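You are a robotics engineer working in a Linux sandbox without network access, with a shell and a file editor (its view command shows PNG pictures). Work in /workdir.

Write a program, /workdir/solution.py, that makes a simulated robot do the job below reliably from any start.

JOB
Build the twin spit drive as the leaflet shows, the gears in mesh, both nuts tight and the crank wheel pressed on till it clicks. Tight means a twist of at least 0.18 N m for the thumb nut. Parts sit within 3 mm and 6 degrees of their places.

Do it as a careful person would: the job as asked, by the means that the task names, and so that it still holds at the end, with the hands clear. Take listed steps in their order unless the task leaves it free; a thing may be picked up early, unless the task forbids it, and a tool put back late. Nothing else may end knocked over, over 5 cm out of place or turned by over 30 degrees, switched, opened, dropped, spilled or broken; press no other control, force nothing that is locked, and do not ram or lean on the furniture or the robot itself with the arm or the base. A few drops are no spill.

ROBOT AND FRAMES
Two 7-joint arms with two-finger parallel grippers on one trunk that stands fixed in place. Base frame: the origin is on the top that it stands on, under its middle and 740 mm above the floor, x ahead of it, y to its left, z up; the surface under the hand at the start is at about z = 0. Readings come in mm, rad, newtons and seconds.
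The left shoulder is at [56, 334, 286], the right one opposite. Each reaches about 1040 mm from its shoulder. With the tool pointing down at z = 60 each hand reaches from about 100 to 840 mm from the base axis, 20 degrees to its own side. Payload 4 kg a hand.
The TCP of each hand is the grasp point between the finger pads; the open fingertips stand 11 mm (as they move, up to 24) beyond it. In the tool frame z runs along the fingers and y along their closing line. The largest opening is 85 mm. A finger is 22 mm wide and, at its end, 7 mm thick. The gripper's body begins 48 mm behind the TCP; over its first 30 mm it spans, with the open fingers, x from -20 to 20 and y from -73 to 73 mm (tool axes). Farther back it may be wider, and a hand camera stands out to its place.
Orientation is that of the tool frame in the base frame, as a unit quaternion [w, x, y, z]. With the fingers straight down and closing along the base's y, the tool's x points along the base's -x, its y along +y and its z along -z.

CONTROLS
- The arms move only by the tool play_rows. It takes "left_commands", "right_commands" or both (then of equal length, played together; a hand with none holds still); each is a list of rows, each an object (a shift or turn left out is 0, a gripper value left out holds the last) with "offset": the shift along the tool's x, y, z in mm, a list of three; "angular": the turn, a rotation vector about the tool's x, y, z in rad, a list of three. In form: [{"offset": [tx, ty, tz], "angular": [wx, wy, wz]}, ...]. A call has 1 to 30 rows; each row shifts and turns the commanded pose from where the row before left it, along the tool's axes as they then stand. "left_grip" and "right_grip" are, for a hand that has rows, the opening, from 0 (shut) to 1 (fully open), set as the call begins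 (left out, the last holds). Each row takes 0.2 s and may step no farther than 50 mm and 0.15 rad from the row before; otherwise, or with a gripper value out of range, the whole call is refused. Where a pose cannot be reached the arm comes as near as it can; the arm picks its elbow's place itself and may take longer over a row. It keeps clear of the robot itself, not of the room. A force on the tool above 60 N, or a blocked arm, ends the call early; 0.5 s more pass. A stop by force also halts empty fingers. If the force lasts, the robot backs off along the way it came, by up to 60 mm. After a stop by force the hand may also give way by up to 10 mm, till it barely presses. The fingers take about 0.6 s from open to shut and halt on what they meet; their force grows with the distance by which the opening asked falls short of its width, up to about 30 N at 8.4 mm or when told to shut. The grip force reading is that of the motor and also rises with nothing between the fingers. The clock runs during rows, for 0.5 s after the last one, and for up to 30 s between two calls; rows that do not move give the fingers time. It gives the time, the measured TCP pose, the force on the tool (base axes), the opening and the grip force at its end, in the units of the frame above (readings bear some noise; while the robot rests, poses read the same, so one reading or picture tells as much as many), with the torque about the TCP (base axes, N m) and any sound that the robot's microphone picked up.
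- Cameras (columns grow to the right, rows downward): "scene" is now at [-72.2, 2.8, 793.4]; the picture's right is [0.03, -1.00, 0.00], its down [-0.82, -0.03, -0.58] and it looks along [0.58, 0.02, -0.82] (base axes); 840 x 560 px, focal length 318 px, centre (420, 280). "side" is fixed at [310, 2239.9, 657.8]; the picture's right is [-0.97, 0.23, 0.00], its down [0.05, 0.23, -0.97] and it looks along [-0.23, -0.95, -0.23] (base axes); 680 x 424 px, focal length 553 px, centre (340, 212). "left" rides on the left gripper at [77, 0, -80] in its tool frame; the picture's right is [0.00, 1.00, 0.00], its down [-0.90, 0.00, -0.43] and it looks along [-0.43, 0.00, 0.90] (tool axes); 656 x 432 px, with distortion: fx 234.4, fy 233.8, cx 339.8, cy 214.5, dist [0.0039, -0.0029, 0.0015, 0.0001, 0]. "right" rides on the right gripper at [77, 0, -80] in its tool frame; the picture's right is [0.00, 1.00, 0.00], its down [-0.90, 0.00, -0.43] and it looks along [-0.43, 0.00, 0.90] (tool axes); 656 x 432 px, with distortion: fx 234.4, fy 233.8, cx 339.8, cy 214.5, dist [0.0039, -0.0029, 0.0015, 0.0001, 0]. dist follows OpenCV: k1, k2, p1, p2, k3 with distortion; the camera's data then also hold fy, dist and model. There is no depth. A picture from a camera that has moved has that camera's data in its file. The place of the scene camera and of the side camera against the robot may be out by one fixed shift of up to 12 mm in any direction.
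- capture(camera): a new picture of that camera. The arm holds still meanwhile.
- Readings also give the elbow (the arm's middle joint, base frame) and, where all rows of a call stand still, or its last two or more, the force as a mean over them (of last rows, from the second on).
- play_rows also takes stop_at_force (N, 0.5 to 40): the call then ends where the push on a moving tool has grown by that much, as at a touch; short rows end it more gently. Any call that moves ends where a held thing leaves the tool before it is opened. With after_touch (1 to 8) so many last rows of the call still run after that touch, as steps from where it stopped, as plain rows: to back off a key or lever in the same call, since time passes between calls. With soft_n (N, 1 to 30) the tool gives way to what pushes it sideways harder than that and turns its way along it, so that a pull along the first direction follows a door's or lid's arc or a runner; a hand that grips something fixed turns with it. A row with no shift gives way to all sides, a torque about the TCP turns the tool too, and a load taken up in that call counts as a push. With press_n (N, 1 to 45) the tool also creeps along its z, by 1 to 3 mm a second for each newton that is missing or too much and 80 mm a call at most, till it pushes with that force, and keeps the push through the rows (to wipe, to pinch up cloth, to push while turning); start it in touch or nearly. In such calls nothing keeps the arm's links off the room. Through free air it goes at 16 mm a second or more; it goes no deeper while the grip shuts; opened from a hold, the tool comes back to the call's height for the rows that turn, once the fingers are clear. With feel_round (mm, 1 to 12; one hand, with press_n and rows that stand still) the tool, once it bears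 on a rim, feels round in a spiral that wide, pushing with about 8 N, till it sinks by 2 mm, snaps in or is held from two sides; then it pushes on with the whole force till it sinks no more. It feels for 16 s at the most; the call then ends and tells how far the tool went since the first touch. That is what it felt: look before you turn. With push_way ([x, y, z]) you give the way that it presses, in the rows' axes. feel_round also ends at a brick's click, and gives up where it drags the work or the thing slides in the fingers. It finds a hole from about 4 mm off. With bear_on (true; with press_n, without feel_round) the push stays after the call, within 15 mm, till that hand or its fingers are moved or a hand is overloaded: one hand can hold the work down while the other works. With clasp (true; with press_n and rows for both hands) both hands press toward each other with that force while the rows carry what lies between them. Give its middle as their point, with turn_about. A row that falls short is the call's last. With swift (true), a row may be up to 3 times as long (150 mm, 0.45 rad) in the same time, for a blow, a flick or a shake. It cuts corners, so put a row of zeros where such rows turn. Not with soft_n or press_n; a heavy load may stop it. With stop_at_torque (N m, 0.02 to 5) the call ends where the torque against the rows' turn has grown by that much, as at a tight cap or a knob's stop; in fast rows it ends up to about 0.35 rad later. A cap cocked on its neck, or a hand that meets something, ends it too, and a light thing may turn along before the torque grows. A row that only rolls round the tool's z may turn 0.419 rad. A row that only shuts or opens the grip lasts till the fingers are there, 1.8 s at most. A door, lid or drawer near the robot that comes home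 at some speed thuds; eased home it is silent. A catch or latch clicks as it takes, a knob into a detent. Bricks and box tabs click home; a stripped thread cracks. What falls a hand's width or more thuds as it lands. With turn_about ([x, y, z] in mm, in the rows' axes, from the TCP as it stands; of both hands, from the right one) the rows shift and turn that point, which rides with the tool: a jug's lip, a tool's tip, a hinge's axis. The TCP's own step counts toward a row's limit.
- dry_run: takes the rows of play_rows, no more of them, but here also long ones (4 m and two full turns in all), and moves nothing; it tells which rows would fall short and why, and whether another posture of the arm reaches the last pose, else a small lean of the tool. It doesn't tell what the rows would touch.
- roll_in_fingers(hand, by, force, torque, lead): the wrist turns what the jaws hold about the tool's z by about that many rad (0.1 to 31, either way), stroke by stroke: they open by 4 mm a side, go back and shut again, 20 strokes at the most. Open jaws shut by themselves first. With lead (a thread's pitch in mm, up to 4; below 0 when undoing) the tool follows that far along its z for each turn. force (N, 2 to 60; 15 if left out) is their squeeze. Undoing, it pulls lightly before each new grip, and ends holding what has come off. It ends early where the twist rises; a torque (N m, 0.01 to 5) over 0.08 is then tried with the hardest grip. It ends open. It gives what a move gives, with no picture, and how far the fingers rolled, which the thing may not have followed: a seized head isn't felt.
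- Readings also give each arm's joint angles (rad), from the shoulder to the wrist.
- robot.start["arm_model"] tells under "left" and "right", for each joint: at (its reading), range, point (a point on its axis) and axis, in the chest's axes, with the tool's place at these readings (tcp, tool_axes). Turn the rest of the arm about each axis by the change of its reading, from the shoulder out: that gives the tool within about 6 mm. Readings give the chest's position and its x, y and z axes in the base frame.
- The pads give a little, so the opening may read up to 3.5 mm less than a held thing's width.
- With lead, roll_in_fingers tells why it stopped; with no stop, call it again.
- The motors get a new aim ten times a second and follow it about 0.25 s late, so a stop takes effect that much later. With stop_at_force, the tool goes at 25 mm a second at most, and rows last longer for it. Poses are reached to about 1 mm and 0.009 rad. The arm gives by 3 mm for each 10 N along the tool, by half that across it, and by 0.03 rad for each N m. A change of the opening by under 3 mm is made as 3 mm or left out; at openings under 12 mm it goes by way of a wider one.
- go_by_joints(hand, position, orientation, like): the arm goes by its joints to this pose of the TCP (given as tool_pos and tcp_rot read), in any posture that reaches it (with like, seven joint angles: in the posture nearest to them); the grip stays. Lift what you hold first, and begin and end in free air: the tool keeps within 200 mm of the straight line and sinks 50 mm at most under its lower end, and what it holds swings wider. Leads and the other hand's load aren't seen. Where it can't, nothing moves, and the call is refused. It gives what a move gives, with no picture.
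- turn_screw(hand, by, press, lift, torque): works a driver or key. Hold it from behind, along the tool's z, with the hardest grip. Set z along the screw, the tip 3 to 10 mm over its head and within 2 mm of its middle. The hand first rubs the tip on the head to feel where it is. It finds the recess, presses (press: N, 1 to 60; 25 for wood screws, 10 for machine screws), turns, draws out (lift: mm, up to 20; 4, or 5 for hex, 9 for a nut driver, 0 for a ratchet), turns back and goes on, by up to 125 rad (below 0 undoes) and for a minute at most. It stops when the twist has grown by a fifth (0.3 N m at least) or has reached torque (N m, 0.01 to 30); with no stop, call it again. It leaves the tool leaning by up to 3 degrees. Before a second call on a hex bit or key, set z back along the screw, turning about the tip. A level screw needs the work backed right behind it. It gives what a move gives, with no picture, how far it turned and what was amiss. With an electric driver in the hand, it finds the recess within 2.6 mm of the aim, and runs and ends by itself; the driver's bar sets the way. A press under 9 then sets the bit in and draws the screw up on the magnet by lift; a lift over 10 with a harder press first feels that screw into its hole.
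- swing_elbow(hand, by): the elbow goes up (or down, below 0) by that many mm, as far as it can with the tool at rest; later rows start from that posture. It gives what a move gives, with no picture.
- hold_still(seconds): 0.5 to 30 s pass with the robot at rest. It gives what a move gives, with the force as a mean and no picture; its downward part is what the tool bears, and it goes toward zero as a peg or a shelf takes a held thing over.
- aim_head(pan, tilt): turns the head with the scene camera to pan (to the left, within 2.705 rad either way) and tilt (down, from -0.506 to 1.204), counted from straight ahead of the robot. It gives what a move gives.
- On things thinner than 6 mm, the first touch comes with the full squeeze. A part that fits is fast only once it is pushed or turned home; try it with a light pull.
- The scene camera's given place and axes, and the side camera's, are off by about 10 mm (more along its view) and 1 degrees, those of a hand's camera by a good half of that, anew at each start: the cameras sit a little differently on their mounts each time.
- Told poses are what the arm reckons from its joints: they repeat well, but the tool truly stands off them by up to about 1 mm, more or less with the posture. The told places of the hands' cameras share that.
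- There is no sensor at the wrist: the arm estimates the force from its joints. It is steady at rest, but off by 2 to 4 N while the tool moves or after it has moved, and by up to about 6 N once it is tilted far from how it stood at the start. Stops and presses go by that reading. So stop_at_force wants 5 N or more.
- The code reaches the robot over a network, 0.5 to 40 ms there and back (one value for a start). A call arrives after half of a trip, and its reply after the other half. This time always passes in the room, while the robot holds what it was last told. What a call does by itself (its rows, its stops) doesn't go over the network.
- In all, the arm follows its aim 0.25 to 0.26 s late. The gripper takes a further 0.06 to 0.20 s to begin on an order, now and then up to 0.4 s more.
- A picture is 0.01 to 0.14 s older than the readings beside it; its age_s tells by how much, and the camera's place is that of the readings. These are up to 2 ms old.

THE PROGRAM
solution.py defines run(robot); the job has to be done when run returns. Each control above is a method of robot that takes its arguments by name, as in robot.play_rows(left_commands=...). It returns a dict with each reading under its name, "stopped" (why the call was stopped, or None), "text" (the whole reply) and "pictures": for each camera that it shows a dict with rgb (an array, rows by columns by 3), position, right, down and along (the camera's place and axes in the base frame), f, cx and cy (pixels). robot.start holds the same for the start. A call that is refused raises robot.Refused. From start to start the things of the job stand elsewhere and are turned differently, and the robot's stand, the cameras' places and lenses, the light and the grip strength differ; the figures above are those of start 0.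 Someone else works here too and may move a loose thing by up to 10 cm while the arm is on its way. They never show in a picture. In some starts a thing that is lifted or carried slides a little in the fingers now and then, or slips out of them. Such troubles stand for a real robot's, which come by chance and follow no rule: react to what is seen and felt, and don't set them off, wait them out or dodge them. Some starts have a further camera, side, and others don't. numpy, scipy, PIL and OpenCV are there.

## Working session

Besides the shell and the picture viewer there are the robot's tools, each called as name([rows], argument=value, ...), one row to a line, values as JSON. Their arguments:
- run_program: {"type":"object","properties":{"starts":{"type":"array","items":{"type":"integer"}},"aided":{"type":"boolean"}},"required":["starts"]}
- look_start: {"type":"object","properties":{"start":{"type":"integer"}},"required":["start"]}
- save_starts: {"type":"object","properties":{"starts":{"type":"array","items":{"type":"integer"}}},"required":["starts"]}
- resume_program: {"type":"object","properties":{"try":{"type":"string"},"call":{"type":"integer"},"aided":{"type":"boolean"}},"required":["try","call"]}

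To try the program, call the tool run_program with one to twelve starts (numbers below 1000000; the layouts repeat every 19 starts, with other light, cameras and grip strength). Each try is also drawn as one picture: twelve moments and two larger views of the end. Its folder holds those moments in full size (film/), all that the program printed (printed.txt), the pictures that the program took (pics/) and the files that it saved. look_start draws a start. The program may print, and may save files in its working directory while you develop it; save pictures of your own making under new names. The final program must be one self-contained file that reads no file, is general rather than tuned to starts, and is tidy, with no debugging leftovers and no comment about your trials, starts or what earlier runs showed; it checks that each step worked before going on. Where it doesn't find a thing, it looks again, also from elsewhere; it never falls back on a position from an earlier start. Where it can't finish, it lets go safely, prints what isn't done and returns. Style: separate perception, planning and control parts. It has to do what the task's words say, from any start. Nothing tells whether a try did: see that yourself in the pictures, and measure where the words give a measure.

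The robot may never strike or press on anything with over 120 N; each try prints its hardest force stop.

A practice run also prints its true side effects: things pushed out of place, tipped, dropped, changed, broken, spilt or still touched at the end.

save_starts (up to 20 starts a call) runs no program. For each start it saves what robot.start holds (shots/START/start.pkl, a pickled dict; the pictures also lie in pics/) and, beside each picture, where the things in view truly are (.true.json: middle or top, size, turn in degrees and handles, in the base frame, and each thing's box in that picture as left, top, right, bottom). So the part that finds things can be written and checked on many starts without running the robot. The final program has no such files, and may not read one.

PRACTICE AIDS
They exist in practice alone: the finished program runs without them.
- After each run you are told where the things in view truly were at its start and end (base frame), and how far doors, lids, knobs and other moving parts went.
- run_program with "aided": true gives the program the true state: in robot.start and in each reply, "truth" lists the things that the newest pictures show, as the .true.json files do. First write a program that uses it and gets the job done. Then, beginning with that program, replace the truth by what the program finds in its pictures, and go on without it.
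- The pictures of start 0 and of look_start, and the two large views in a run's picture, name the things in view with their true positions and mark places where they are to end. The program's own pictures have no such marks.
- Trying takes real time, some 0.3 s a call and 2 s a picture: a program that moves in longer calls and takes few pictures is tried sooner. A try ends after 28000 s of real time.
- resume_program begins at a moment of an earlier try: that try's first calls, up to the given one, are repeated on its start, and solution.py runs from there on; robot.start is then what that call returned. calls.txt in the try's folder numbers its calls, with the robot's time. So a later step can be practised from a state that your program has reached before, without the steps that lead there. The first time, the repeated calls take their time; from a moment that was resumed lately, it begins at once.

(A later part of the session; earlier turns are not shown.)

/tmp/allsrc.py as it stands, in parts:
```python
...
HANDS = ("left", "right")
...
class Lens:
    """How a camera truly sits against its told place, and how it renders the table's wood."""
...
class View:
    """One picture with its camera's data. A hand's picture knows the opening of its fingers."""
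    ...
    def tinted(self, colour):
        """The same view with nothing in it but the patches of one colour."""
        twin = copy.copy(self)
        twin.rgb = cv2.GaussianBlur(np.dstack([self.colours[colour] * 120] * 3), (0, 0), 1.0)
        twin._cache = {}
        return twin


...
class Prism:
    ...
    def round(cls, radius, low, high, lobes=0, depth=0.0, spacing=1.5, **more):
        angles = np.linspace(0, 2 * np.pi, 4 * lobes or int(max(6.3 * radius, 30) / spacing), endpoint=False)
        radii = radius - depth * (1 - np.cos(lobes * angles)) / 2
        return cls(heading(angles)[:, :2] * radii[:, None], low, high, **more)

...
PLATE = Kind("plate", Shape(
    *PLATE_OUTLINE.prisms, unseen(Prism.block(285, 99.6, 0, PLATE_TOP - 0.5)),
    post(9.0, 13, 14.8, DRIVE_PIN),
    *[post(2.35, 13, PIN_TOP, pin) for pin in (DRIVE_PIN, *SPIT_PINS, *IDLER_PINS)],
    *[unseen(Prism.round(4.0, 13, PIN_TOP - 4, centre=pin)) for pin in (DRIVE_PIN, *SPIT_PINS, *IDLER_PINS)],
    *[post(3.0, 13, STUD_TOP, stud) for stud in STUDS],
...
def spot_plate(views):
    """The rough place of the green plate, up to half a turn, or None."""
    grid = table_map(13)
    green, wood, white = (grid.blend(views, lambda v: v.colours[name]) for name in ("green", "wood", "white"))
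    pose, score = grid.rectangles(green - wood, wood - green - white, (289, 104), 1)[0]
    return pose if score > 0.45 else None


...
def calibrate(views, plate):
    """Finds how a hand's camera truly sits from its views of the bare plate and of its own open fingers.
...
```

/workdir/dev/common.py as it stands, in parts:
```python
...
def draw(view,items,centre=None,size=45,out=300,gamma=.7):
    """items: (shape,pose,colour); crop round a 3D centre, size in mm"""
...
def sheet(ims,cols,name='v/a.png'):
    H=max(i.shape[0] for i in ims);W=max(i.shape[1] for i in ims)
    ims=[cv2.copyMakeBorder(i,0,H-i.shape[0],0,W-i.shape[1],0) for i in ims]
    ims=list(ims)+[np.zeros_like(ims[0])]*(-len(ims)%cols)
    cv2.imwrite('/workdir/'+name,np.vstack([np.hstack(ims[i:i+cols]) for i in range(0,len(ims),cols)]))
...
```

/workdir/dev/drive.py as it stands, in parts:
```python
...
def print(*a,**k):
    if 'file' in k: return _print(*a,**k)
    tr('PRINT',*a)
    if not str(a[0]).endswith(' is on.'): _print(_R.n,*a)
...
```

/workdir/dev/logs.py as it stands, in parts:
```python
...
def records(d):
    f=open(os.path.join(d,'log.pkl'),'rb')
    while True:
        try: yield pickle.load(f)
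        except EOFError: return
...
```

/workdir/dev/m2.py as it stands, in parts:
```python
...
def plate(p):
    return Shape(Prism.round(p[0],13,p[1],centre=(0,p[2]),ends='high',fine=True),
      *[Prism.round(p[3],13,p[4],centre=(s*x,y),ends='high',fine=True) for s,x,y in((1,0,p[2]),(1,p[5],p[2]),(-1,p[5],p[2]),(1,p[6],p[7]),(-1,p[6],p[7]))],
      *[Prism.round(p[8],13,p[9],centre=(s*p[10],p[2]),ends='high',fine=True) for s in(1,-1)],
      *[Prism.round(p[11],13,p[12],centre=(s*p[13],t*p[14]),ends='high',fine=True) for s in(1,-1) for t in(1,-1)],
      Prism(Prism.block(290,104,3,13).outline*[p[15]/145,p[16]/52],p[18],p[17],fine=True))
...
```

run_program(starts=[60,64,68,70,71,72,75,58], aided=true)

```text
start 60: the program ran to its end; ended at 905 s after 279 calls; force stops 0; side effects: none; picture: runs/018_start60/film.png
truly, at the start (base frame, mm): spit drive plate middle [438.0, -177.0, 30.0], turned -123.0 degrees; spit gear middle [-55.0, -189.0, 28.0], turned -63.0 degrees; idler gear middle [15.0, -87.0, 22.0], turned -130.0 degrees; drive gear middle [88.0, -210.0, 35.0], turned 0.0 degrees; idler gear middle [155.0, -55.0, 19.0], turned 143.0 degrees; spit gear middle [193.0, -253.0, 31.0], turned 38.0 degrees; spacer sleeve middle [751.0, -151.0, 23.0], turned -25.0 degrees; spacer sleeve middle [608.0, -237.0, 23.0], turned 4.0 degrees; bearing bridge middle [715.0, -100.0, 24.0], turned 0.0 degrees; thumb nut middle [705.0, -263.0, 9.0], turned 122.0 degrees; thumb nut middle [771.0, -245.0, 17.0], turned 145.0 degrees; crank wheel middle [838.0, -185.0, 27.0], turned 88.0 degrees; spit drive leaflet middle [425.0, 163.0, 133.0], turned -14.0 degrees; bridge board middle [715.0, -158.0, 10.0], turned 0.0 degrees
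truly, at the end (base frame, mm): spit drive plate middle [438.0, -177.0, 30.0], turned -123.0 degrees; spit gear middle [478.0, -109.0, 36.0], turned 55.0 degrees; idler gear middle [476.0, -156.0, 27.0], turned 15.0 degrees; drive gear middle [434.0, -175.0, 40.0], turned 42.0 degrees; idler gear middle [433.0, -221.0, 27.0], turned 70.0 degrees; spit gear middle [392.0, -241.0, 36.0], turned 75.0 degrees; spacer sleeve middle [503.0, -72.0, 28.0], turned -32.0 degrees; spacer sleeve middle [367.0, -279.0, 28.0], turned -88.0 degrees; bearing bridge middle [435.0, -175.0, 44.0], turned 57.0 degrees; thumb nut middle [503.0, -71.0, 55.0], turned 172.0 degrees; thumb nut middle [367.0, -279.0, 55.0], turned 27.0 degrees; crank wheel middle [434.0, -175.0, 70.0], turned 142.0 degrees
279 The spit drive is built.
279 real 1745 cpu 93 sim 905.1

start 64: the program ran to its end; ended at 857 s after 280 calls; force stops 0; side effects: none; picture: runs/018_start64/film.png
truly, at the start (base frame, mm): spit drive plate middle [519.0, -156.0, 30.0], turned 71.0 degrees; spit gear middle [572.0, -577.0, 31.0], turned -166.0 degrees; idler gear middle [493.0, -567.0, 22.0], turned -176.0 degrees; drive gear middle [605.0, -468.0, 35.0], turned 107.0 degrees; idler gear middle [475.0, -463.0, 22.0], turned 84.0 degrees; spit gear middle [577.0, -379.0, 31.0], turned 107.0 degrees; spacer sleeve middle [554.0, 43.0, 23.0], turned -25.0 degrees; spacer sleeve middle [617.0, 61.0, 9.0], turned -95.0 degrees; bearing bridge middle [441.0, 168.0, 24.0], turned 92.0 degrees; thumb nut middle [581.0, 284.0, 17.0], turned 172.0 degrees; thumb nut middle [514.0, 117.0, 17.0], turned 38.0 degrees; crank wheel middle [571.0, 215.0, 27.0], turned 111.0 degrees; bridge board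 middle [499.0, 170.0, 10.0], turned 92.0 degrees; spit drive leaflet middle [228.0, -44.0, 133.0], turned 105.0 degrees; gear board middle [557.0, -483.0, 9.0], turned 107.0 degrees; plate board middle [355.0, 60.0, -177.0], turned 90.0 degrees
truly, at the end (base frame, mm): spit drive plate middle [519.0, -157.0, 30.0], turned 71.0 degrees; spit gear middle [497.0, -232.0, 36.0], turned -165.0 degrees; idler gear middle [487.0, -187.0, 27.0], turned -137.0 degrees; drive gear middle [523.0, -158.0, 40.0], turned 116.0 degrees; idler gear middle [513.0, -113.0, 27.0], turned 99.0 degrees; spit gear middle [549.0, -84.0, 36.0], turned 170.0 degrees; spacer sleeve middle [564.0, -41.0, 28.0], turned -104.0 degrees; spacer sleeve middle [482.0, -275.0, 28.0], turned 154.0 degrees; bearing bridge middle [523.0, -158.0, 44.0], turned 70.0 degrees; thumb nut middle [482.0, -275.0, 55.0], turned 101.0 degrees; thumb nut middle [564.0, -41.0, 55.0], turned 23.0 degrees; crank wheel middle [523.0, -158.0, 70.0], turned 63.0 degrees; green t-shirt middle [359.0, -783.0, 32.0], its own corners (two of the hem, then the upper outer ends) [[355.0, -704.0, 1.0], [363.0, -776.0, 1.0], [261.0, -832.0, 1.0], [436.0, -728.0, 1.0]], the middle of its top edge [337.0, -867.0, 5.0], 20% lying open; gear board middle [557.0, -483.0, 9.0], turned 107.0 degrees
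137 REFUSED 137 go_by_joints it found no way there; nothing moved
137 REFUSED 137 go_by_joints it found no way there; nothing moved
137 REFUSED 137 go_by_joints it found no way there; nothing moved
137 REFUSED 137 go_by_joints it found no way there; nothing moved
137 REFUSED 137 go_by_joints it found no way there; nothing moved
243 Trying again: the crank wheel is no longer where it was.
275 The spit drive is built.
275 real 1720 cpu 74 sim 856.9

start 68: the program ran to its end; ended at 1351 s after 430 calls; force stops 0; side effects: none; picture: runs/018_start68/film.png
truly, at the start (base frame, mm): spit drive plate middle [458.0, 43.0, 30.0], turned 140.0 degrees; spit gear middle [146.0, -197.0, 31.0], turned -34.0 degrees; idler gear middle [210.0, -136.0, 22.0], turned 9.0 degrees; drive gear middle [277.0, -188.0, 35.0], turned 40.0 degrees; idler gear middle [141.0, -97.0, 19.0], turned 118.0 degrees; spit gear middle [273.0, -13.0, 31.0], turned 45.0 degrees; spacer sleeve middle [710.0, 242.0, 23.0], turned -157.0 degrees; spacer sleeve middle [689.0, 180.0, 9.0], turned 108.0 degrees; bearing bridge middle [631.0, 369.0, 24.0], turned 42.0 degrees; thumb nut middle [660.0, 276.0, 17.0], turned -133.0 degrees; thumb nut middle [788.0, 347.0, 17.0], turned 139.0 degrees; crank wheel middle [726.0, 331.0, 27.0], turned 42.0 degrees; spit drive leaflet middle [356.0, 350.0, 133.0], turned 46.0 degrees; bridge board middle [669.0, 326.0, 10.0], turned 42.0 degrees; gear board middle [245.0, -149.0, 9.0], turned 40.0 degrees
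truly, at the end (base frame, mm): spit drive plate middle [458.0, 43.0, 30.0], turned 140.0 degrees; spit gear middle [521.0, -4.0, 36.0], turned 33.0 degrees; idler gear middle [415.0, 53.0, 27.0], turned 73.0 degrees; drive gear middle [461.0, 46.0, 40.0], turned 21.0 degrees; idler gear middle [476.0, 3.0, 27.0], turned -92.0 degrees; spit gear middle [400.0, 96.0, 36.0], turned 53.0 degrees; spacer sleeve middle [365.0, 125.0, 28.0], turned 73.0 degrees; spacer sleeve middle [556.0, -33.0, 28.0], turned 79.0 degrees; bearing bridge middle [460.0, 46.0, 44.0], turned -40.0 degrees; thumb nut middle [365.0, 125.0, 55.0], turned 139.0 degrees; thumb nut middle [556.0, -33.0, 55.0], turned 57.0 degrees; crank wheel middle [461.0, 46.0, 70.0], turned -41.0 degrees; spit drive leaflet middle [356.0, 350.0, 133.0], turned 46.0 degrees
33 Trying again: the drive gear has slipped out of the fingers.
139 Trying again: the spacer sleeve has slipped out of the fingers.
185 Trying again: the spacer sleeve is no longer where it was.
227 Trying again: the spacer sleeve has slipped out of the fingers.
301 REFUSED 301 go_by_joints it found no way there; nothing moved
429 The spit drive is built.
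429 real 2591 cpu 330 sim 1351.2

start 70: the program ran to its end; ended at 997 s after 310 calls; force stops 0; side effects: none; picture: runs/018_start70/film.png
truly, at the start (base frame, mm): spit drive plate middle [392.0, -171.0, 30.0], turned 119.0 degrees; spit gear middle [-54.0, -126.0, 28.0], turned 57.0 degrees; idler gear middle [49.0, -134.0, 22.0], turned -80.0 degrees; drive gear middle [88.0, -210.0, 35.0], turned 0.0 degrees; idler gear middle [145.0, -53.0, 18.0], turned 89.0 degrees; spit gear middle [176.0, -252.0, 31.0], turned -127.0 degrees; spacer sleeve middle [778.0, -182.0, 23.0], turned 23.0 degrees; spacer sleeve middle [741.0, -186.0, 23.0], turned 180.0 degrees; bearing bridge middle [664.0, -129.0, 24.0], turned -1.0 degrees; thumb nut middle [650.0, -253.0, 17.0], turned 95.0 degrees; thumb nut middle [579.0, -218.0, 17.0], turned 150.0 degrees; crank wheel middle [750.0, -259.0, 27.0], turned 93.0 degrees; spit drive leaflet middle [390.0, 111.0, 133.0], turned -1.0 degrees; gear board middle [88.0, -160.0, 9.0], turned 0.0 degrees; bridge board middle [663.0, -187.0, 10.0], turned -1.0 degrees
truly, at the end (base frame, mm): spit drive plate middle [392.0, -171.0, 30.0], turned 119.0 degrees; spit gear middle [433.0, -238.0, 36.0], turned 123.0 degrees; idler gear middle [356.0, -146.0, 27.0], turned -130.0 degrees; drive gear middle [396.0, -169.0, 40.0], turned 44.0 degrees; idler gear middle [393.0, -215.0, 27.0], turned -81.0 degrees; spit gear middle [358.0, -100.0, 36.0], turned -103.0 degrees; spacer sleeve middle [455.0, -278.0, 28.0], turned 76.0 degrees; spacer sleeve middle [336.0, -60.0, 28.0], turned -94.0 degrees; bearing bridge middle [395.0, -168.0, 44.0], turned -62.0 degrees; thumb nut middle [455.0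, -278.0, 55.0], turned 85.0 degrees; thumb nut middle [336.0, -60.0, 55.0], turned 141.0 degrees; crank wheel middle [396.0, -169.0, 70.0], turned 177.0 degrees
75 Trying again: the spit gear has slipped out of the fingers.
104 Trying again: the idler gear is no longer where it was.
283 Trying again: the crank wheel has slipped out of the fingers.
310 The spit drive is built.
310 real 1954 cpu 139 sim 996.5

start 71: the program ran to its end; ended at 57 s after 20 calls; force stops 0; side effects: none; picture: runs/018_start71/film.png
truly, at the start (base frame, mm): spit drive plate middle [548.0, -38.0, 30.0], turned 25.0 degrees; spit gear middle [598.0, -475.0, 28.0], turned -17.0 degrees; idler gear middle [428.0, -448.0, 22.0], turned -178.0 degrees; drive gear middle [541.0, -369.0, 35.0], turned 91.0 degrees; idler gear middle [406.0, -265.0, 22.0], turned -161.0 degrees; spit gear middle [488.0, -267.0, 31.0], turned -127.0 degrees; spacer sleeve middle [590.0, 243.0, 23.0], turned 92.0 degrees; spacer sleeve middle [568.0, 185.0, 23.0], turned 124.0 degrees; bearing bridge middle [453.0, 259.0, 24.0], turned 98.0 degrees; thumb nut middle [531.0, 382.0, 17.0], turned 66.0 degrees; thumb nut middle [538.0, 127.0, 12.0], turned -84.0 degrees; crank wheel middle [574.0, 305.0, 27.0], turned 163.0 degrees; spit drive leaflet middle [271.0, 70.0, 133.0], turned 91.0 degrees; bridge board middle [511.0, 268.0, 10.0], turned 98.0 degrees; gear board middle [491.0, -370.0, 9.0], turned 91.0 degrees
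truly, at the end (base frame, mm): spit drive plate middle [548.0, -38.0, 30.0], turned 25.0 degrees; spit gear middle [598.0, -475.0, 28.0], turned -17.0 degrees; idler gear middle [428.0, -448.0, 22.0], turned -178.0 degrees; drive gear middle [541.0, -369.0, 35.0], turned 91.0 degrees; idler gear middle [406.0, -265.0, 22.0], turned -161.0 degrees; spit gear middle [488.0, -267.0, 31.0], turned -127.0 degrees; spacer sleeve middle [590.0, 243.0, 23.0], turned 92.0 degrees; spacer sleeve middle [568.0, 185.0, 23.0], turned 124.0 degrees; bearing bridge middle [453.0, 259.0, 24.0], turned 98.0 degrees; thumb nut middle [531.0, 382.0, 17.0], turned 66.0 degrees; thumb nut middle [538.0, 127.0, 12.0], turned -84.0 degrees; crank wheel middle [574.0, 305.0, 27.0], turned 163.0 degrees; green t-shirt middle [360.0, -683.0, 32.0], its own corners (two of the hem, then the upper outer ends) [[355.0, -604.0, 1.0], [364.0, -676.0, 1.0], [261.0, -732.0, 1.0], [436.0, -628.0, 1.0]], the middle of its top edge [337.0, -767.0, 5.0], 20% lying open; gear board middle [491.0, -370.0, 9.0], turned 91.0 degrees
18 Giving up: the right hand's camera does not make out the plate.
20 Not done: drive gear, spit gear, spit gear, idler gear, idler gear, spacer sleeve, spacer sleeve, bearing bridge, thumb nut, thumb nut, crank wheel.
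20 real 104 cpu 11 sim 57.1

start 72: the program ran to its end; ended at 892 s after 281 calls; force stops 0; side effects: none; picture: runs/018_start72/film.png
truly, at the start (base frame, mm): spit drive plate middle [500.0, -119.0, 30.0], turned 23.0 degrees; spit gear middle [559.0, -516.0, 27.0], turned 102.0 degrees; idler gear middle [394.0, -524.0, 22.0], turned 176.0 degrees; drive gear middle [494.0, -428.0, 35.0], turned 93.0 degrees; idler gear middle [370.0, -331.0, 22.0], turned 173.0 degrees; spit gear middle [520.0, -325.0, 31.0], turned -176.0 degrees; spacer sleeve middle [484.0, 203.0, 23.0], turned -173.0 degrees; spacer sleeve middle [496.0, 318.0, 23.0], turned -58.0 degrees; bearing bridge middle [394.0, 212.0, 24.0], turned 96.0 degrees; thumb nut middle [545.0, 334.0, 11.0], turned -49.0 degrees; thumb nut middle [455.0, 160.0, 17.0], turned -176.0 degrees; crank wheel middle [482.0, 267.0, 27.0], turned 96.0 degrees; bridge board middle [452.0, 219.0, 10.0], turned 96.0 degrees; spit drive leaflet middle [179.0, -58.0, 133.0], turned 91.0 degrees; gear board middle [444.0, -431.0, 9.0], turned 93.0 degrees
truly, at the end (base frame, mm): spit drive plate middle [500.0, -119.0, 30.0], turned 23.0 degrees; spit gear middle [429.0, -154.0, 36.0], turned 178.0 degrees; idler gear middle [528.0, -85.0, 27.0], turned 146.0 degrees; drive gear middle [501.0, -123.0, 40.0], turned 53.0 degrees; idler gear middle [456.0, -116.0, 27.0], turned 125.0 degrees; spit gear middle [574.0, -92.0, 36.0], turned -139.0 degrees; spacer sleeve middle [387.0, -172.0, 28.0], turned -156.0 degrees; spacer sleeve middle [615.0, -74.0, 28.0], turned 25.0 degrees; bearing bridge middle [501.0, -123.0, 44.0], turned 23.0 degrees; thumb nut middle [387.0, -171.0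, 55.0], turned -117.0 degrees; thumb nut middle [616.0, -74.0, 55.0], turned 82.0 degrees; crank wheel middle [501.0, -123.0, 70.0], turned 67.0 degrees; green t-shirt middle [309.0, -733.0, 32.0], its own corners (two of the hem, then the upper outer ends) [[305.0, -654.0, 1.0], [313.0, -726.0, 1.0], [211.0, -782.0, 1.0], [386.0, -678.0, 1.0]], the middle of its top edge [287.0, -817.0, 5.0], 20% lying open; gear board middle [444.0, -431.0, 9.0], turned 93.0 degrees
81 Trying again: the idler gear is no longer where it was.
281 The spit drive is built.
281 real 1724 cpu 106 sim 891.5

start 75: the program ran to its end; ended at 1221 s after 427 calls; force stops 0; side effects: none; picture: runs/018_start75/film.png
truly, at the start (base frame, mm): spit drive plate middle [541.0, 7.0, 30.0], turned -26.0 degrees; spit gear middle [476.0, -438.0, 31.0], turned -176.0 degrees; idler gear middle [424.0, -340.0, 22.0], turned -126.0 degrees; drive gear middle [590.0, -290.0, 35.0], turned -10.0 degrees; idler gear middle [511.0, -285.0, 22.0], turned 158.0 degrees; spit gear middle [620.0, -188.0, 28.0], turned -145.0 degrees; spacer sleeve middle [633.0, 184.0, 9.0], turned 92.0 degrees; spacer sleeve middle [600.0, 253.0, 23.0], turned -123.0 degrees; bearing bridge middle [452.0, 310.0, 24.0], turned 92.0 degrees; thumb nut middle [527.0, 457.0, 11.0], turned 8.0 degrees; thumb nut middle [516.0, 277.0, 17.0], turned 92.0 degrees; crank wheel middle [604.0, 323.0, 27.0], turned 157.0 degrees; bridge board middle [510.0, 312.0, 10.0], turned 92.0 degrees; gear board middle [511.0, -315.0, 9.0], turned 89.0 degrees; spit drive leaflet middle [190.0, 53.0, 133.0], turned 87.0 degrees
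truly, at the end (base frame, mm): spit drive plate middle [541.0, 8.0, 30.0], turned -26.0 degrees; spit gear middle [610.0, -30.0, 36.0], turned -150.0 degrees; idler gear middle [515.0, 43.0, 27.0], turned -129.0 degrees; drive gear middle [539.0, 4.0, 40.0], turned -3.0 degrees; idler gear middle [585.0, 9.0, 27.0], turned -144.0 degrees; spit gear middle [469.0, 38.0, 36.0], turned -124.0 degrees; spacer sleeve middle [428.0, 58.0, 28.0], turned -91.0 degrees; spacer sleeve middle [651.0, -50.0, 28.0], turned -42.0 degrees; bearing bridge middle [540.0, 4.0, 44.0], turned -26.0 degrees; thumb nut middle [428.0, 58.0, 55.0], turned -74.0 degrees; thumb nut middle [651.0, -50.0, 55.0], turned 108.0 degrees; crank wheel middle [539.0, 4.0, 70.0], turned 138.0 degrees; green t-shirt middle [359.0, -633.0, 32.0], its own corners (two of the hem, then the upper outer ends) [[355.0, -554.0, 1.0], [363.0, -626.0, 1.0], [261.0, -682.0, 1.0], [436.0, -578.0, 1.0]], the middle of its top edge [337.0, -717.0, 5.0], 20% lying open
 found no way there; nothing moved
198 REFUSED 198 go_by_joints it found no way there; nothing moved
198 REFUSED 198 go_by_joints it found no way there; nothing moved
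198 REFUSED 198 go_by_joints it found no way there; nothing moved
221 REFUSED 221 go_by_joints it found no way there; nothing moved
221 REFUSED 221 go_by_joints it found no way there; nothing moved
221 REFUSED 221 go_by_joints it found no way there; nothing moved
221 REFUSED 221 go_by_joints it found no way there; nothing moved
221 REFUSED 221 go_by_joints it found no way there; nothing moved
221 Trying again: the spacer sleeve does not go on.
221 REFUSED 221 go_by_joints it found no way there; nothing moved
221 REFUSED 221 go_by_joints it found no way there; nothing moved
221 REFUSED 221 go_by_joints it found no way there; nothing moved
221 REFUSED 221 go_by_joints it found no way there; nothing moved
221 REFUSED 221 go_by_joints it found no way there; nothing moved
221 While setting it down: the right arm finds no way.
222 REFUSED 222 go_by_joints it found no way there; nothing moved
222 REFUSED 222 go_by_joints it found no way there; nothing moved
222 REFUSED 222 go_by_joints it found no way there; nothing moved
223 REFUSED 223 go_by_joints it found no way there; nothing moved
223 REFUSED 223 go_by_joints it found no way there; nothing moved
223 REFUSED 223 go_by_joints it found no way there; nothing moved
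223 REFUSED 223 go_by_joints it found no way there; nothing moved
223 REFUSED 223 go_by_joints it found no way there; nothing moved
223 REFUSED 223 go_by_joints it found no way there; nothing moved
223 REFUSED 223 go_by_joints it found no way there; nothing moved
223 REFUSED 223 go_by_joints it found no way there; nothing moved
223 REFUSED 223 go_by_joints it found no way there; nothing moved
223 REFUSED 223 go_by_joints it found no way there; nothing moved
223 REFUSED 223 go_by_joints it found no way there; nothing moved
223 REFUSED 223 go_by_joints it found no way there; nothing moved
223 REFUSED 223 go_by_joints it found no way there; nothing moved
223 REFUSED 223 go_by_joints it found no way there; nothing moved
223 REFUSED 223 go_by_joints it found no way there; nothing moved
223 REFUSED 223 go_by_joints it found no way there; nothing moved
223 Trying again: the spacer sleeve does not go on.
223 REFUSED 223 go_by_joints it found no way there; nothing moved
241 REFUSED 241 go_by_joints it found no way there; nothing moved
362 The spit drive is built.
362 real 2532 cpu 131 sim 1221.0

start 58: the program ran to its end; ended at 1138 s after 411 calls; force stops 0; side effects: none; picture: runs/018_start58/film.png
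truly, at the start (base frame, mm): spit drive plate middle [497.0, 196.0, 30.0], turned -162.0 degrees; spit gear middle [306.0, -207.0, 31.0], turned -14.0 degrees; idler gear middle [245.0, -24.0, 22.0], turned 167.0 degrees; drive gear middle [369.0, -102.0, 35.0], turned 44.0 degrees; idler gear middle [312.0, 25.0, 22.0], turned 79.0 degrees; spit gear middle [435.0, -37.0, 31.0], turned 44.0 degrees; spacer sleeve middle [749.0, 396.0, 23.0], turned 148.0 degrees; spacer sleeve middle [782.0, 273.0, 9.0], turned 135.0 degrees; bearing bridge middle [716.0, 446.0, 24.0], turned 44.0 degrees; thumb nut middle [772.0, 339.0, 17.0], turned 44.0 degrees; thumb nut middle [815.0, 362.0, 17.0], turned -100.0 degrees; crank wheel middle [866.0, 445.0, 27.0], turned -13.0 degrees; spit drive leaflet middle [364.0, 427.0, 133.0], turned 39.0 degrees; gear board middle [334.0, -66.0, 9.0], turned 44.0 degrees
truly, at the end (base frame, mm): spit drive plate middle [497.0, 197.0, 30.0], turned -162.0 degrees; spit gear middle [570.0, 225.0, 36.0], turned 18.0 degrees; idler gear middle [541.0, 190.0, 27.0], turned -169.0 degrees; drive gear middle [496.0, 200.0, 40.0], turned 50.0 degrees; idler gear middle [467.0, 166.0, 27.0], turned 104.0 degrees; spit gear middle [422.0, 176.0, 36.0], turned 37.0 degrees; spacer sleeve middle [379.0, 162.0, 28.0], turned 158.0 degrees; spacer sleeve middle [614.0, 239.0, 28.0], turned -91.0 degrees; bearing bridge middle [496.0, 200.0, 44.0], turned 18.0 degrees; thumb nut middle [378.0, 161.0, 55.0], turned -81.0 degrees; thumb nut middle [614.0, 239.0, 55.0], turned -161.0 degrees; crank wheel middle [496.0, 200.0, 70.0], turned 3.0 degrees; spit drive leaflet middle [364.0, 427.0, 133.0], turned 39.0 degrees
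137 REFUSED 137 go_by_joints it found no way there; nothing moved
137 REFUSED 137 go_by_joints it found no way there; nothing moved
137 REFUSED 137 go_by_joints it found no way there; nothing moved
137 REFUSED 137 go_by_joints it found no way there; nothing moved
137 REFUSED 137 go_by_joints it found no way there; nothing moved
137 Trying again: the left arm finds no way.
208 Trying again: no grip was found that brings the spacer sleeve to its place.
272 Trying again: no grip was found that brings the spacer sleeve to its place.
406 The spit drive is built.
406 real 2218 cpu 193 sim 1137.9
```

```bash
cd /workdir; cat runs/018_start71/trace.txt | cut -c1-200; dev/brief.sh runs/018_start{64,75,58} | cut -c1-420
```

```text
1   . go_b r  [330.1, -560.5, 370.2] F [-0.9, 1.0, -1.4] w 85.1 t 5.5  
2   . go_b l  [470.2, 26.0, 280.9] F [-0.6, -0.7, 0.4] w 85.1 t 9.9  
3   . go_b l  [527.0, 14.8, 118.3] F [-0.9, -0.3, -0.3] w 85.1 t 11.8  
5   . go_b l  [436.0, 1.5, 120.3] F [0.2, -1.0, -0.7] w 85.1 t 15.2  
6 calibrate [548.95 -39.08   0.  ] t0.0 y25.0 0.83 [ 2.18 -3.14  1.45 -0.    0.   -0.01]
7   . go_b l  [329.4, 560.0, 370.8] F [-0.8, -1.4, -0.7] w 85.1 t 20.7  
8   . go_b r  [579.3, -89.4, 118.5] F [1.0, -1.2, -1.5] w 85.1 t 24.5  
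10   . go_b r  [543.0, -28.1, 132.3] F [-0.2, -0.4, -0.8] w 85.1 t 27.7  
11 calibrate [555.76 -46.21   0.  ] t0.0 y27.3 0.27 [-2.67  3.78  8.87  0.01  0.02 -0.03]
12   . go_b r  [506.6, -66.1, 88.4] F [-0.4, 0.1, 0.0] w 85.1 t 32.4  
13   . go_b r  [557.3, -52.1, 132.5] F [-1.2, -0.9, -1.5] w 85.1 t 36.0  
14 calibrate [545.74 -38.66   0.  ] t0.0 y28.1 0.19 [-3.36 13.62  1.7   0.1   0.03 -0.03]
15   . go_b r  [445.9, -44.6, 195.5] F [-0.6, -0.6, -1.0] w 85.1 t 40.2  
16 calibrate [537.38 -42.98   0.  ] t0.0 y28.2 0.2 [-4.86 16.15 -1.23  0.1   0.05 -0.02]
17   . go_b r  [581.2, 46.0, 104.9] F [-1.9, -0.5, 0.5] w 85.1 t 44.1  
18 calibrate [537.64 -34.11   0.  ] t0.0 y24.4 0.21 [1.73 7.06 7.56 0.05 0.01 0.02]
18 PRINT Giving up: the right hand's camera does not make out the plate.
19   . go_b r  [471.0, -490.8, 329.7] F [-0.4, -1.0, 0.6] w 85.1 t 53.7  
20   . go_b r  [329.9, -560.2, 369.9] F [0.6, 0.2, -1.4] w 85.1 t 57.1  
20 PRINT Not done: drive gear, spit gear, spit gear, idler gear, idler gear, spacer sleeve, spacer sleeve, bearing bridge, thumb nut, thumb nut, crank wheel.
20 PRINT real 104 cpu 11 sim 57.1
runs/018_start64
 cal 0.79 cal 0.78
26 drive t89: L0.52 L0.52 h.43 place1 h.48 h.47 P-0.0/.47
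43 spit t119: L0.55 L0.61 h.51(+1.1,-0.9,-0) place1 h.52 h.55 P-0.1/.49
60 spit t144: L0.51 L0.56 h.47(+0.8,-1.2,+0) h.44 h.53 P0.3/.51
77 idler t170: L0.48 L0.46 h.59 place1 h.60(+0.9,-1.1,+0) h.62 g2.3 W6 P0.7/.54
94 idler t201: L0.46 L0.47 h.58 place1 h.52 h.56 P-0.3/.53
111 space t227: pick35 L0.53 L0.64 h.62 h.81(+0.9,-1.2,+1) h.73 P0.2/.40
128 space t259: pick35 L0.51 L0.36 h.70(-1.2,-1.0,-0) place55 [137 REFUSED 137 go_by_joints it found no way there; nothing moved] [137 REFUSED 137 go_by_joints it found no way there; nothing moved] [137 REFUSED 137 go_by_joints it found no way there; nothing moved] [137 REFUSED 137 go_by_joints it found no way there; nothing moved] [137 REFUSED 137 go_by_joints it found no way there; nothing moved] place55 h.91 h.91 
147 beari t299: L0.48 L0.32 h.79(-2.4,+2.1,+1) place1 h.78 h.75 g4.4 W6 P-0.1/.56
166 thumb t335: L0.76 L0.67 h.86 h.71 h.78 P8.0/.65 R15.8 R15.7 R6.5!
201 thumb t559: pick12 L0.70 L0.63 h.71 place12 h.76 h.80 P7.8/.49 R17.9 R13.4 R6.5!
239 crank t781: L0.00 [243 Trying again: the crank wheel is no longer where it was.] find find L0.57 L0.53 h.53(-1.1,+0.1,+1) h.61 h.61 W19 W24 <snap> P-0.9/.34 [275 The spit drive is built.] [275 real 1720 cpu 74 sim 856.9]
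runs/018_start75
 cal 0.69 cal 0.84
23 drive t79: L0.50 L0.50 h.54 place1 h.55 h.55 P-0.4/.49
41 spit t119: pick4 L0.45 L0.43 h.52(+0.7,-1.0,+0) h.53 h.58 P-0.6/.43
58 spit t150: pick16 L0.40 L0.37 h.60 h.56 h.60 P-0.0/.43
75 idler t180: L0.50 L0.48 h.57 place1 h.56(+0.4,-1.1,+1) h.58 P-1.0/.48
91 idler t206: L0.49 L0.50 h.67 place1 h.61 h.62 P0.1/.49
108 space t233: pick24 pick46 L0.59 L0.60 h.77(+0.6,-1.2,+0) place24 h.64 h.75 P1.3/.48
126 space t269: pick45 L0.39 L0.52 h.89(+2.5,-3.4,-4) place49 [136 REFUSED 136 go_by_joints it found no way there; nothing moved] h.95(-1.9,+4.2,-1) h.94 g43.4 W6 W6 W6 W6 place50 h.91 h.92 g42.7 W6 W6 W6 W6 place50 [157 REFUSED 157 go_by_joints it found no way there; nothing moved] [157 REFUSED 157 go_by_joints it found no way there; nothing moved] [158 REFUSED 158 go_by_joints it found no way there; nothing moved] 
250 beari t654: L0.50 L0.31 h.78(-2.7,+2.4,+0) place1 h.72 h.73 g5.3 W6 W6 P-1.1/.43
271 thumb t704: pick10 pick12 L0.61 L0.71 h.82 place13 h.73 h.72 P6.5/.39 R17.2 R15.7 R4.7!
306 thumb t930: pick21 L0.72 L0.70 h.81 place23 h.78 h.78 g5.0 W6 P6.8/.50 R15.5 R15.7 R6.5!
342 crank t1184: L0.58 L0.51 h.60(-2.3,+0.5,+2) place2 h.61 h.56 W19 <snap> P-0.6/.39 [362 The spit drive is built.] [362 real 2532 cpu 131 sim 1221.0]
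runs/018_start58
 cal 0.78 cal 0.8
25 drive t68: L0.50 L0.44 h.46 h.46 h.44 g2.6 W6 W6 P-0.1/.35
44 spit t112: L0.59 L0.59 h.47 h.43 h.49 P-0.7/.50
61 spit t143: pick12 L0.54 L0.44 h.61 place12 h.59 h.60 P-0.1/.53
78 idler t174: L0.48 L0.47 h.57(-0.5,-1.0,+1) place1 h.52 h.57 g2.0 P-1.3/.53
94 idler t199: L0.48 L0.45 h.56 h.49 h.57 g1.5 P-1.1/.44
111 space t225: pick24 pick35 L0.60 L0.66 h.92(+0.1,-2.1,+0) place24 h.61 h.63 P1.6/.46
128 space t255: pickNone pick25 L0.46 L0.46 h.60(-1.5,+1.1,-0) place15 [137 REFUSED 137 go_by_joints it found no way there; nothing moved] [137 REFUSED 137 go_by_joints it found no way there; nothing moved] [137 REFUSED 137 go_by_joints it found no way there; nothing moved] [137 REFUSED 137 go_by_joints it found no way there; nothing moved] [137 REFUSED 137 go_by_joints it found no way there; nothing moved] [137 Tryi
291 beari t606: pick12 L0.50 L0.41 h.87(-0.6,+2.0,+0) place12 h.83 h.84 P-0.6/.54
309 thumb t631: pick12 pick24 L0.75 L0.72 h.81 place13 h.68 h.66 P5.8/.52 R14.8 R15.7 R6.9!
351 thumb t865: pick24 L0.82 L0.73 h.82 place25 h.72(+0.1,-0.7,+3) h.72 P9.1/.51 R13.9 R15.7 R8.3!
384 crank t1091: pick24 L0.53 L0.50 h.54 place24 h.47 h.47 W19 W24 <snap> P0.4/.31 [406 The spit drive is built.] [406 real 2218 cpu 193 sim 1137.9]
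```

```bash
cd /workdir/dev; cat see.py logs.py st.py common.py | cut -c1-220
```

```text
from logs import *
def replay(d):
    """yields (n, tag, view, table, extra) for each fit that the run made"""
    L={};R={};views=[];truth={}
    for r in records(d):
        if r[0]=='start':
            R.update(r[1]);L=L or {c:Lens() for c in r[1]['pictures']}
        elif r[0]=='call':
            R.update(r[4])
            if r[2]=='capture':
                c=r[3]['camera'];v=View(r[4]['pictures'][c],L[c],R.get(c+'_grip_width'));v.cam=c;v.n=r[1];v.truth=r[4].get('truth',[]);views=views[-5:]+[v]
        elif r[0]=='see':
            st=r[3];T=Table();th=[Thing(KINDS[n] if n!='plate' else PLATE,Pose(p,Q),f) for n,p,Q,f in st['things']]
            T.plate,T.boards,T.parts=th[0],th[1:3],th[3:];T.leaflet=Pose(*st['leaflet'])
            for c,(e,cal,w) in st['lenses'].items(): L[c].error,L[c].calibrated,L[c].woods=e,cal,list(w)
            T.views=views;T.R=R
            yield r[1],r[2],views[-1],T,r[4:]
def thing(t): return Thing(KINDS[t[0]],Pose(t[1],t[2]),t[3])
def picture(n,tag,v,T,x,out=320):
    if tag=='inhand': k=KINDS[x[0]];th=Thing(k,v.tool@Pose(*x[2]))
    elif tag=='find': return None
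    else: th=thing(x[0])
    return label(draw(v,[(th.kind.shape,th.pose,(255,0,255))],th.centre,min(150,th.kind.radius*1.3+14),out),f'{n} {tag}')
if __name__=='__main__':
    want=list(map(int,sys.argv[2:]));ims=[]
    for n,tag,v,T,x in replay(sys.argv[1]):
        if n>max(want): break
        if n in want:
            if tag=='find':
                if x[1]: ims+=[label(draw(w,[(p.kind.shape,p.pose,(255,0,255)) for p in T.parts],None,out=1,gamma=.9),f'{w.n} find') for w in T.views[-x[1]:]];want.remove(n);want.append(-1)
            else: ims.append(picture(n,tag,v,T,x))
    sheet(ims,min(len(ims),2 if ims[0].shape[1]>400 else 4))
from common import *
def records(d):
    f=open(os.path.join(d,'log.pkl'),'rb')
    while True:
        try: yield pickle.load(f)
        except EOFError: return
def load_survey(d):
    """views by tag, calibrated lenses, truth"""
    L={};views=[];truth=[];R={}
    for r in records(d):
        if r[0]=='start':
            R.update(r[1]);L={c:Lens() for c in r[1]['pictures']};first={c:View(p,L[c],R.get(c+'_grip_width')) for c,p in r[1]['pictures'].items()};rep=r[1]
        elif r[0]=='call':
            rep=r[4];R.update(rep)
            if r[2]=='capture':
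                c=r[3]['camera'];v=View(rep['pictures'][c],L[c],R.get(c+'_grip_width'));v.cam=c;v.n=r[1];v.tag='';views.append(v)
        elif r[0]=='tag': views[-1].tag=r[2]
        for t in rep.get('truth',[]):
            if not any(o['name']==t['name'] and o['centre']==t['centre'] for o in truth): truth.append(t)
    plate=spot_plate(list(first.values()))
    for h in HANDS:
        W=[v for v in views if v.tag=='plate' and v.cam==h]
        p,a=calibrate(W,plate)
        if a>.5: plate=p
    return first,views,plate,truth
SURVEYS=sorted(glob.glob('/workdir/runs/01[12]_*'),key=lambda d:int(d.split('start')[1]))
def survey(d):
    os.makedirs('/tmp/sv',exist_ok=True);f='/tmp/sv/'+os.path.basename(d)
    if not os.path.exists(f):
        first,V,plate,T=load_survey(d)
        for v in list(first.values())+V: v._cache={}
        pickle.dump((first,V,plate,T),open(f,'wb'))
    r=pickle.load(open(f,'rb'))
    for v in list(r[0].values())+r[1]: v.screens=[]
    return r
KINDS={k.name:k for k in(GEAR_BOARD,BRIDGE_BOARD,DRIVE_GEAR,SPIT_GEAR,IDLER,SLEEVE,BRIDGE,NUT,CRANK)};KINDS['spit drive plate']=PLATE
from logs import *
K2={k.name:k for k in KINDS.values()}
def table_from(st):
    T=Table();th=[Thing(K2[n],Pose(p,R),f) for n,p,R,f in st['things']];T.plate,T.boards,T.parts=th[0],th[1:3],th[3:];T.leaflet=Pose(*st['leaflet']);return T
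def at(run,n,tag='find'):
    """table, planner at the first 'see' record of that tag at or after call n"""
    R={}
    for r in records('/workdir/runs/'+run):
        if r[0]=='start': R.update(r[1]);chest=Pose(r[1]['chest position'],np.array(r[1]['chest axes']).T);M={h:ArmModel(r[1]['arm_model'][h],chest) for h in HANDS}
        if r[0]=='call': R.update(r[4])
        if r[0]=='see' and r[1]>=n and r[2]==tag:
            T=table_from(r[3]);J={h:np.array(R[h+'_joint angles']) for h in HANDS};P=Planner(M,T,J.get);P.rests=r[3]['rests'];return T,P,SEATS[r[3]['done']]
def goals_of(T,seat):
    pose,per=home_pose(T,seat,T.plate.pose);return all_turns(pose.raised(seat.rest),per*(seat.kind is BRIDGE))
def topmap(T,c,half=120,out=400,without=None):
    H=T.heights(without);g=np.stack(np.meshgrid(np.linspace(c[0]+half,c[0]-half,out),np.linspace(c[1]+half,c[1]-half,out),[0],indexing='ij'),-1)[:,:,0]
    return cv2.applyColorMap((H.under(g,0)*3.5).clip(0,255).astype('u1'),cv2.COLORMAP_TURBO)
if __name__=='__main__':
    T,P,seat=at(sys.argv[1],int(sys.argv[2]),*sys.argv[3:]);k=seat.kind
    for th in T.loose(k):
        print(k.name,th.pose.p,np.degrees(th.pose.tilt));H=T.heights(th);t=time.time()
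        for h in HANDS:
            ups=P._pickups(h,H,th,moving_grips(k));print(h,len(ups),sorted({(a.grip.width,round(np.degrees(a.grip.pitch))) for a in ups}))
        a,poses=P.restage(th,goals_of(T,seat));print(a and (a.hand,a.cost,np.degrees(np.pi-a.tool.tilt),poses[0].p,np.degrees(poses[0].tilt)),time.time()-t)
    sheet([topmap(T,th.centre) for th in T.loose(k)],2)
import glob,pickle,sys,os,json,time
_src=''.join(open(f).read() for f in sorted(glob.glob('/workdir/src/*.py')))
_d=f'/tmp/src{os.getpid()}';os.makedirs(_d,exist_ok=True);open(_d+'/allsrc.py','w').write(_src);open('/tmp/allsrc.py','w').write(_src)
sys.path.insert(0,_d);sys.path.insert(0,'/workdir')
from allsrc import *
np.set_printoptions(precision=3,suppress=True,linewidth=170)
def draw(view,items,centre=None,size=45,out=300,gamma=.7):
    """items: (shape,pose,colour); crop round a 3D centre, size in mm"""
    im=(255*(view.rgb[...,::-1]/255.)**gamma).astype('u1')
    if centre is None: k=out;o=np.zeros(2);W,H=int(im.shape[1]*k),int(im.shape[0]*k)
    else:
        c=view.project(np.array(centre,float));h=size*view.scale(np.array(centre,float));k=out/(2*h);o=c-h;W=H=out
    im=cv2.warpAffine(im,np.array([[k,0,-o[0]*k],[0,k,-o[1]*k]]),(W,H),flags=cv2.INTER_CUBIC)
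    for sh,po,col in items:
        pts=sh.edges(po.local(view.pose.p))[0] if hasattr(sh,'edges') else np.array(sh,float)
        pts=po(pts);pts=pts[view.shows(pts)]
        for u in (view.project(pts)-o)*k: cv2.circle(im,(int(u[0]*16),int(u[1]*16)),12,col,-1,cv2.LINE_AA,4)
    return im
def sheet(ims,cols,name='v/a.png'):
    H=max(i.shape[0] for i in ims);W=max(i.shape[1] for i in ims)
    ims=[cv2.copyMakeBorder(i,0,H-i.shape[0],0,W-i.shape[1],0) for i in ims]
    ims=list(ims)+[np.zeros_like(ims[0])]*(-len(ims)%cols)
    cv2.imwrite('/workdir/'+name,np.vstack([np.hstack(ims[i:i+cols]) for i in range(0,len(ims),cols)]))
def label(im,t):
    cv2.putText(im,str(t),(3,14),0,.45,(0,0,0),3);cv2.putText(im,str(t),(3,14),0,.45,(0,255,255),1);return im
def joint_fit(views,items,lens=None,reaches=(4,3,2,2)):
    """items: list of [make(params)->Shape, params, pose, give]; fits shape parameters too"""
    for reach in reaches:
        sizes=[len(i[1])+6 for i in items];off=np.r_[0,np.cumsum(sizes)]
        M=[]
        for k,(mk,par,pose,give) in enumerate(items):
            sh=mk(par)
            for v in views:
                m=match_edges(v,sh,pose,reach)
                if len(m.points)<10: continue
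                # derivative of the points by the shape parameters, through the nearest outline point
                def cloud(s): 
                    return np.concatenate([np.c_[p.outline+p.centre,np.full(len(p.outline),z)] for p in s.prisms for z in (p.low,p.high)])
                base=cloud(sh);idx=norm(m.points[:,None]-base[None]).argmin(1)
                D=np.stack([(cloud(mk(np.array(par)+1e-3*e))-base)[idx]/1e-3 for e in np.eye(len(par))],-1) if len(par) else np.zeros((len(idx),3,0))
                M.append((k,m,D))
        def res(x):
            out=[]
            for k,m,D in M:
                y=x[off[k]:off[k+1]];po=items[k][2].nudged(y[:6])
                cam=m.view.told.nudged(m.view.lens.error+x[-6:]) if lens is m.view.lens else None
                out.append(((m.view.project(po(m.points+D@y[6:]),cam)-m.pixels)*m.normals).sum(1))
            return np.concatenate(out)
        sig=np.concatenate([np.r_[np.maximum(i[3],1e-5),np.full(len(i[1]),2.)] for i in items]+[[10,10,10,.02,.02,.02]])
        x=descend(res,np.zeros(off[-1]+6),np.concatenate([m.weights for _,m,_ in M]),.5*reach,lambda x:x/sig)
        r=res(x)
        for k,i in enumerate(items):
            y=x[off[k]:off[k+1]];i[2]=i[2].nudged(y[:6]);i[1]=np.array(i[1])+y[6:]
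        if lens: lens.error=lens.error+x[-6:]
    print('median miss',np.median(np.abs(r)),len(r),lens.error if lens else '')
    for i in items: print('  ',i[2].p,round(np.degrees(i[2].yaw),2),round(np.degrees(i[2].tilt),2),i[1])
```

```bash
cd /workdir/dev; export OMP_NUM_THREADS=1 OPENBLAS_NUM_THREADS=1; cat > c5.py <<'E'
from logs import *
def calviews(d):
    L={};R={};views=[];truth=None
    for r in records(d):
        if r[0]=='start':
            R.update(r[1]);L={c:Lens() for c in r[1]['pictures']};first={c:View(p,L[c],R.get(c+'_grip_width')) for c,p in r[1]['pictures'].items()};rep=r[1]
        elif r[0]=='call':
            rep=r[4];R.update(rep)
            if r[2]=='capture':
                c=r[3]['camera'];v=View(rep['pictures'][c],L[c],R.get(c+'_grip_width'));v.cam=c;v.n=r[1];views.append(v)
        elif r[0] in('see','checkpoint'): break
    return first,views
if __name__=='__main__':
    first,V=calviews('../runs/'+sys.argv[1]);plate=spot_plate(list(first.values()));print(plate.p,np.degrees(plate.yaw))
    ims=[]
    for h in HANDS:
        W=[v for v in V if v.cam==h][:2];p,a=calibrate(W[::-1],plate);print(h,p.p,np.degrees(p.yaw),a,W[0].lens.error,W[0].lens.wood)
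        if a>.5: plate=p
        else:
            for v in W:
                ims.append(draw(v,[(PLATE.shape,p,(255,0,255))],None,out=.8));ims.append(cv2.resize(v.tinted('green').rgb.astype('u1')*2,None,fx=.8,fy=.8));ims.append(cv2.resize(v.tinted('black').rgb.astype('u1')*2,None,fx=.8,fy=.8))
    if ims: sheet(ims,3)
E
python c5.py 018_start71
```

```text
[555. -35.   0.] 24.0
left [548.951 -39.077   0.   ] 24.99148571271678 0.8250044152858222 [ 2.178 -3.142  1.449 -0.002  0.004 -0.014] [250. 206. 161.]
right [555.838 -46.238   0.   ] 27.275736388820178 0.2733607572802475 [-2.606  3.749  8.851  0.012  0.023 -0.028] [245. 204. 156.]
```

View /workdir/v/a.png

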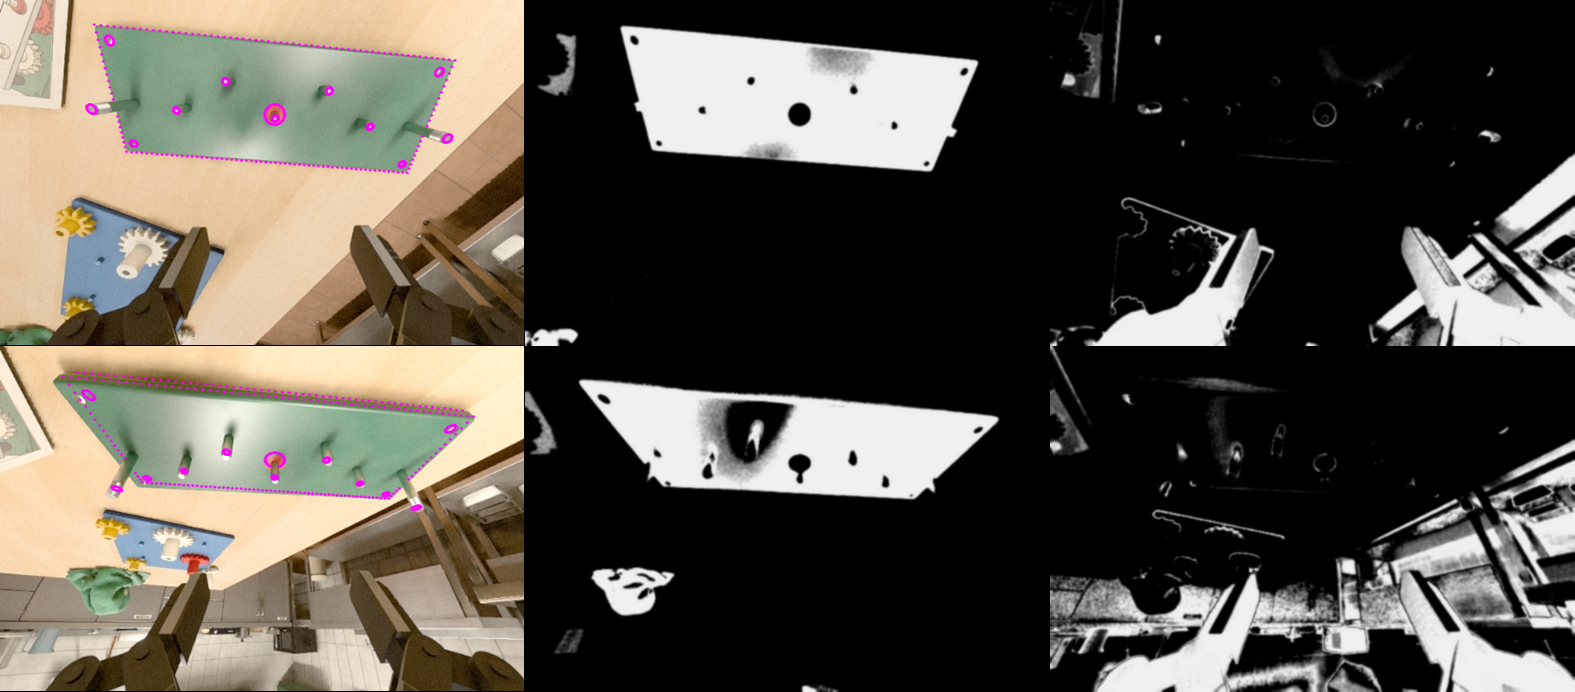

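```bash
cd /workdir/dev; export OMP_NUM_THREADS=1 OPENBLAS_NUM_THREADS=1; cat > c6.py <<'E'
from c5 import *
import allsrc
first,V=calviews('../runs/'+sys.argv[1]);plate=spot_plate(list(first.values()))
plate,a=calibrate([v for v in V if v.cam=='left'][:2],plate)
f=descend
def g(*a,**k):
    x=f(*a,**k)
    if len(x)==9: print(x, np.round(np.median(np.abs(a[0](x))),2))
    return x
allsrc.descend=g
W=[v for v in V if v.cam=='right']
print(calibrate(W[:2],plate)[1])
for w in W:
    allsrc.descend=f;p,a=calibrate([w],plate);print('single',p.p,np.degrees(p.yaw),a,w.lens.error)
E
python c6.py 018_start71
```

```text
[ 1.984 -7.423 -0.004  3.722  4.329  8.167  0.031 -0.025 -0.001] 2.34
[ 1.181  0.558  0.004  3.109  5.17   8.351  0.035 -0.018 -0.001] 1.96
[ 0.692  0.824  0.004  2.276  5.521  8.356  0.037 -0.011 -0.002] 1.75
[ 1.285  1.327  0.009  0.712  5.868  8.341  0.039  0.002 -0.006] 1.55
[ 1.376  1.653  0.005 -0.668  6.351  8.34   0.044  0.015 -0.008] 1.21
[ 0.089 -1.774  0.013 -1.889  5.057  8.637  0.03   0.021 -0.019] 1.03
[ 0.083 -1.528  0.006 -2.351  4.11   8.892  0.018  0.022 -0.026] 0.79
[ 0.055 -0.53   0.003 -2.525  3.844  8.904  0.014  0.022 -0.028] 0.77
[ 0.046 -0.219  0.001 -2.606  3.749  8.851  0.012  0.023 -0.028] 0.79
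0.24095702662712543
single [556.771 -46.663   0.   ] 26.78425339151565 0.24224400633858753 [-1.693  3.336  8.639  0.005  0.018 -0.021]
single [555.984 -50.825   0.   ] 25.60552414389674 0.28611014464668494 [ 1.593  2.023 12.339  0.01   0.002  0.004]
single [534.704 -27.113   0.   ] 24.392581761897144 0.29958092753279436 [ 2.719 -0.386 16.854  0.004 -0.004  0.013]
single [532.064 -33.496   0.   ] 23.65165515187788 0.20640221147472343 [2.886 7.713 2.562 0.024 0.017 0.05 ]
single [545.69 -31.22   0.  ] 30.435723832964662 0.2594393527179597 [-8.311  4.592  9.017  0.005  0.043 -0.079]
```

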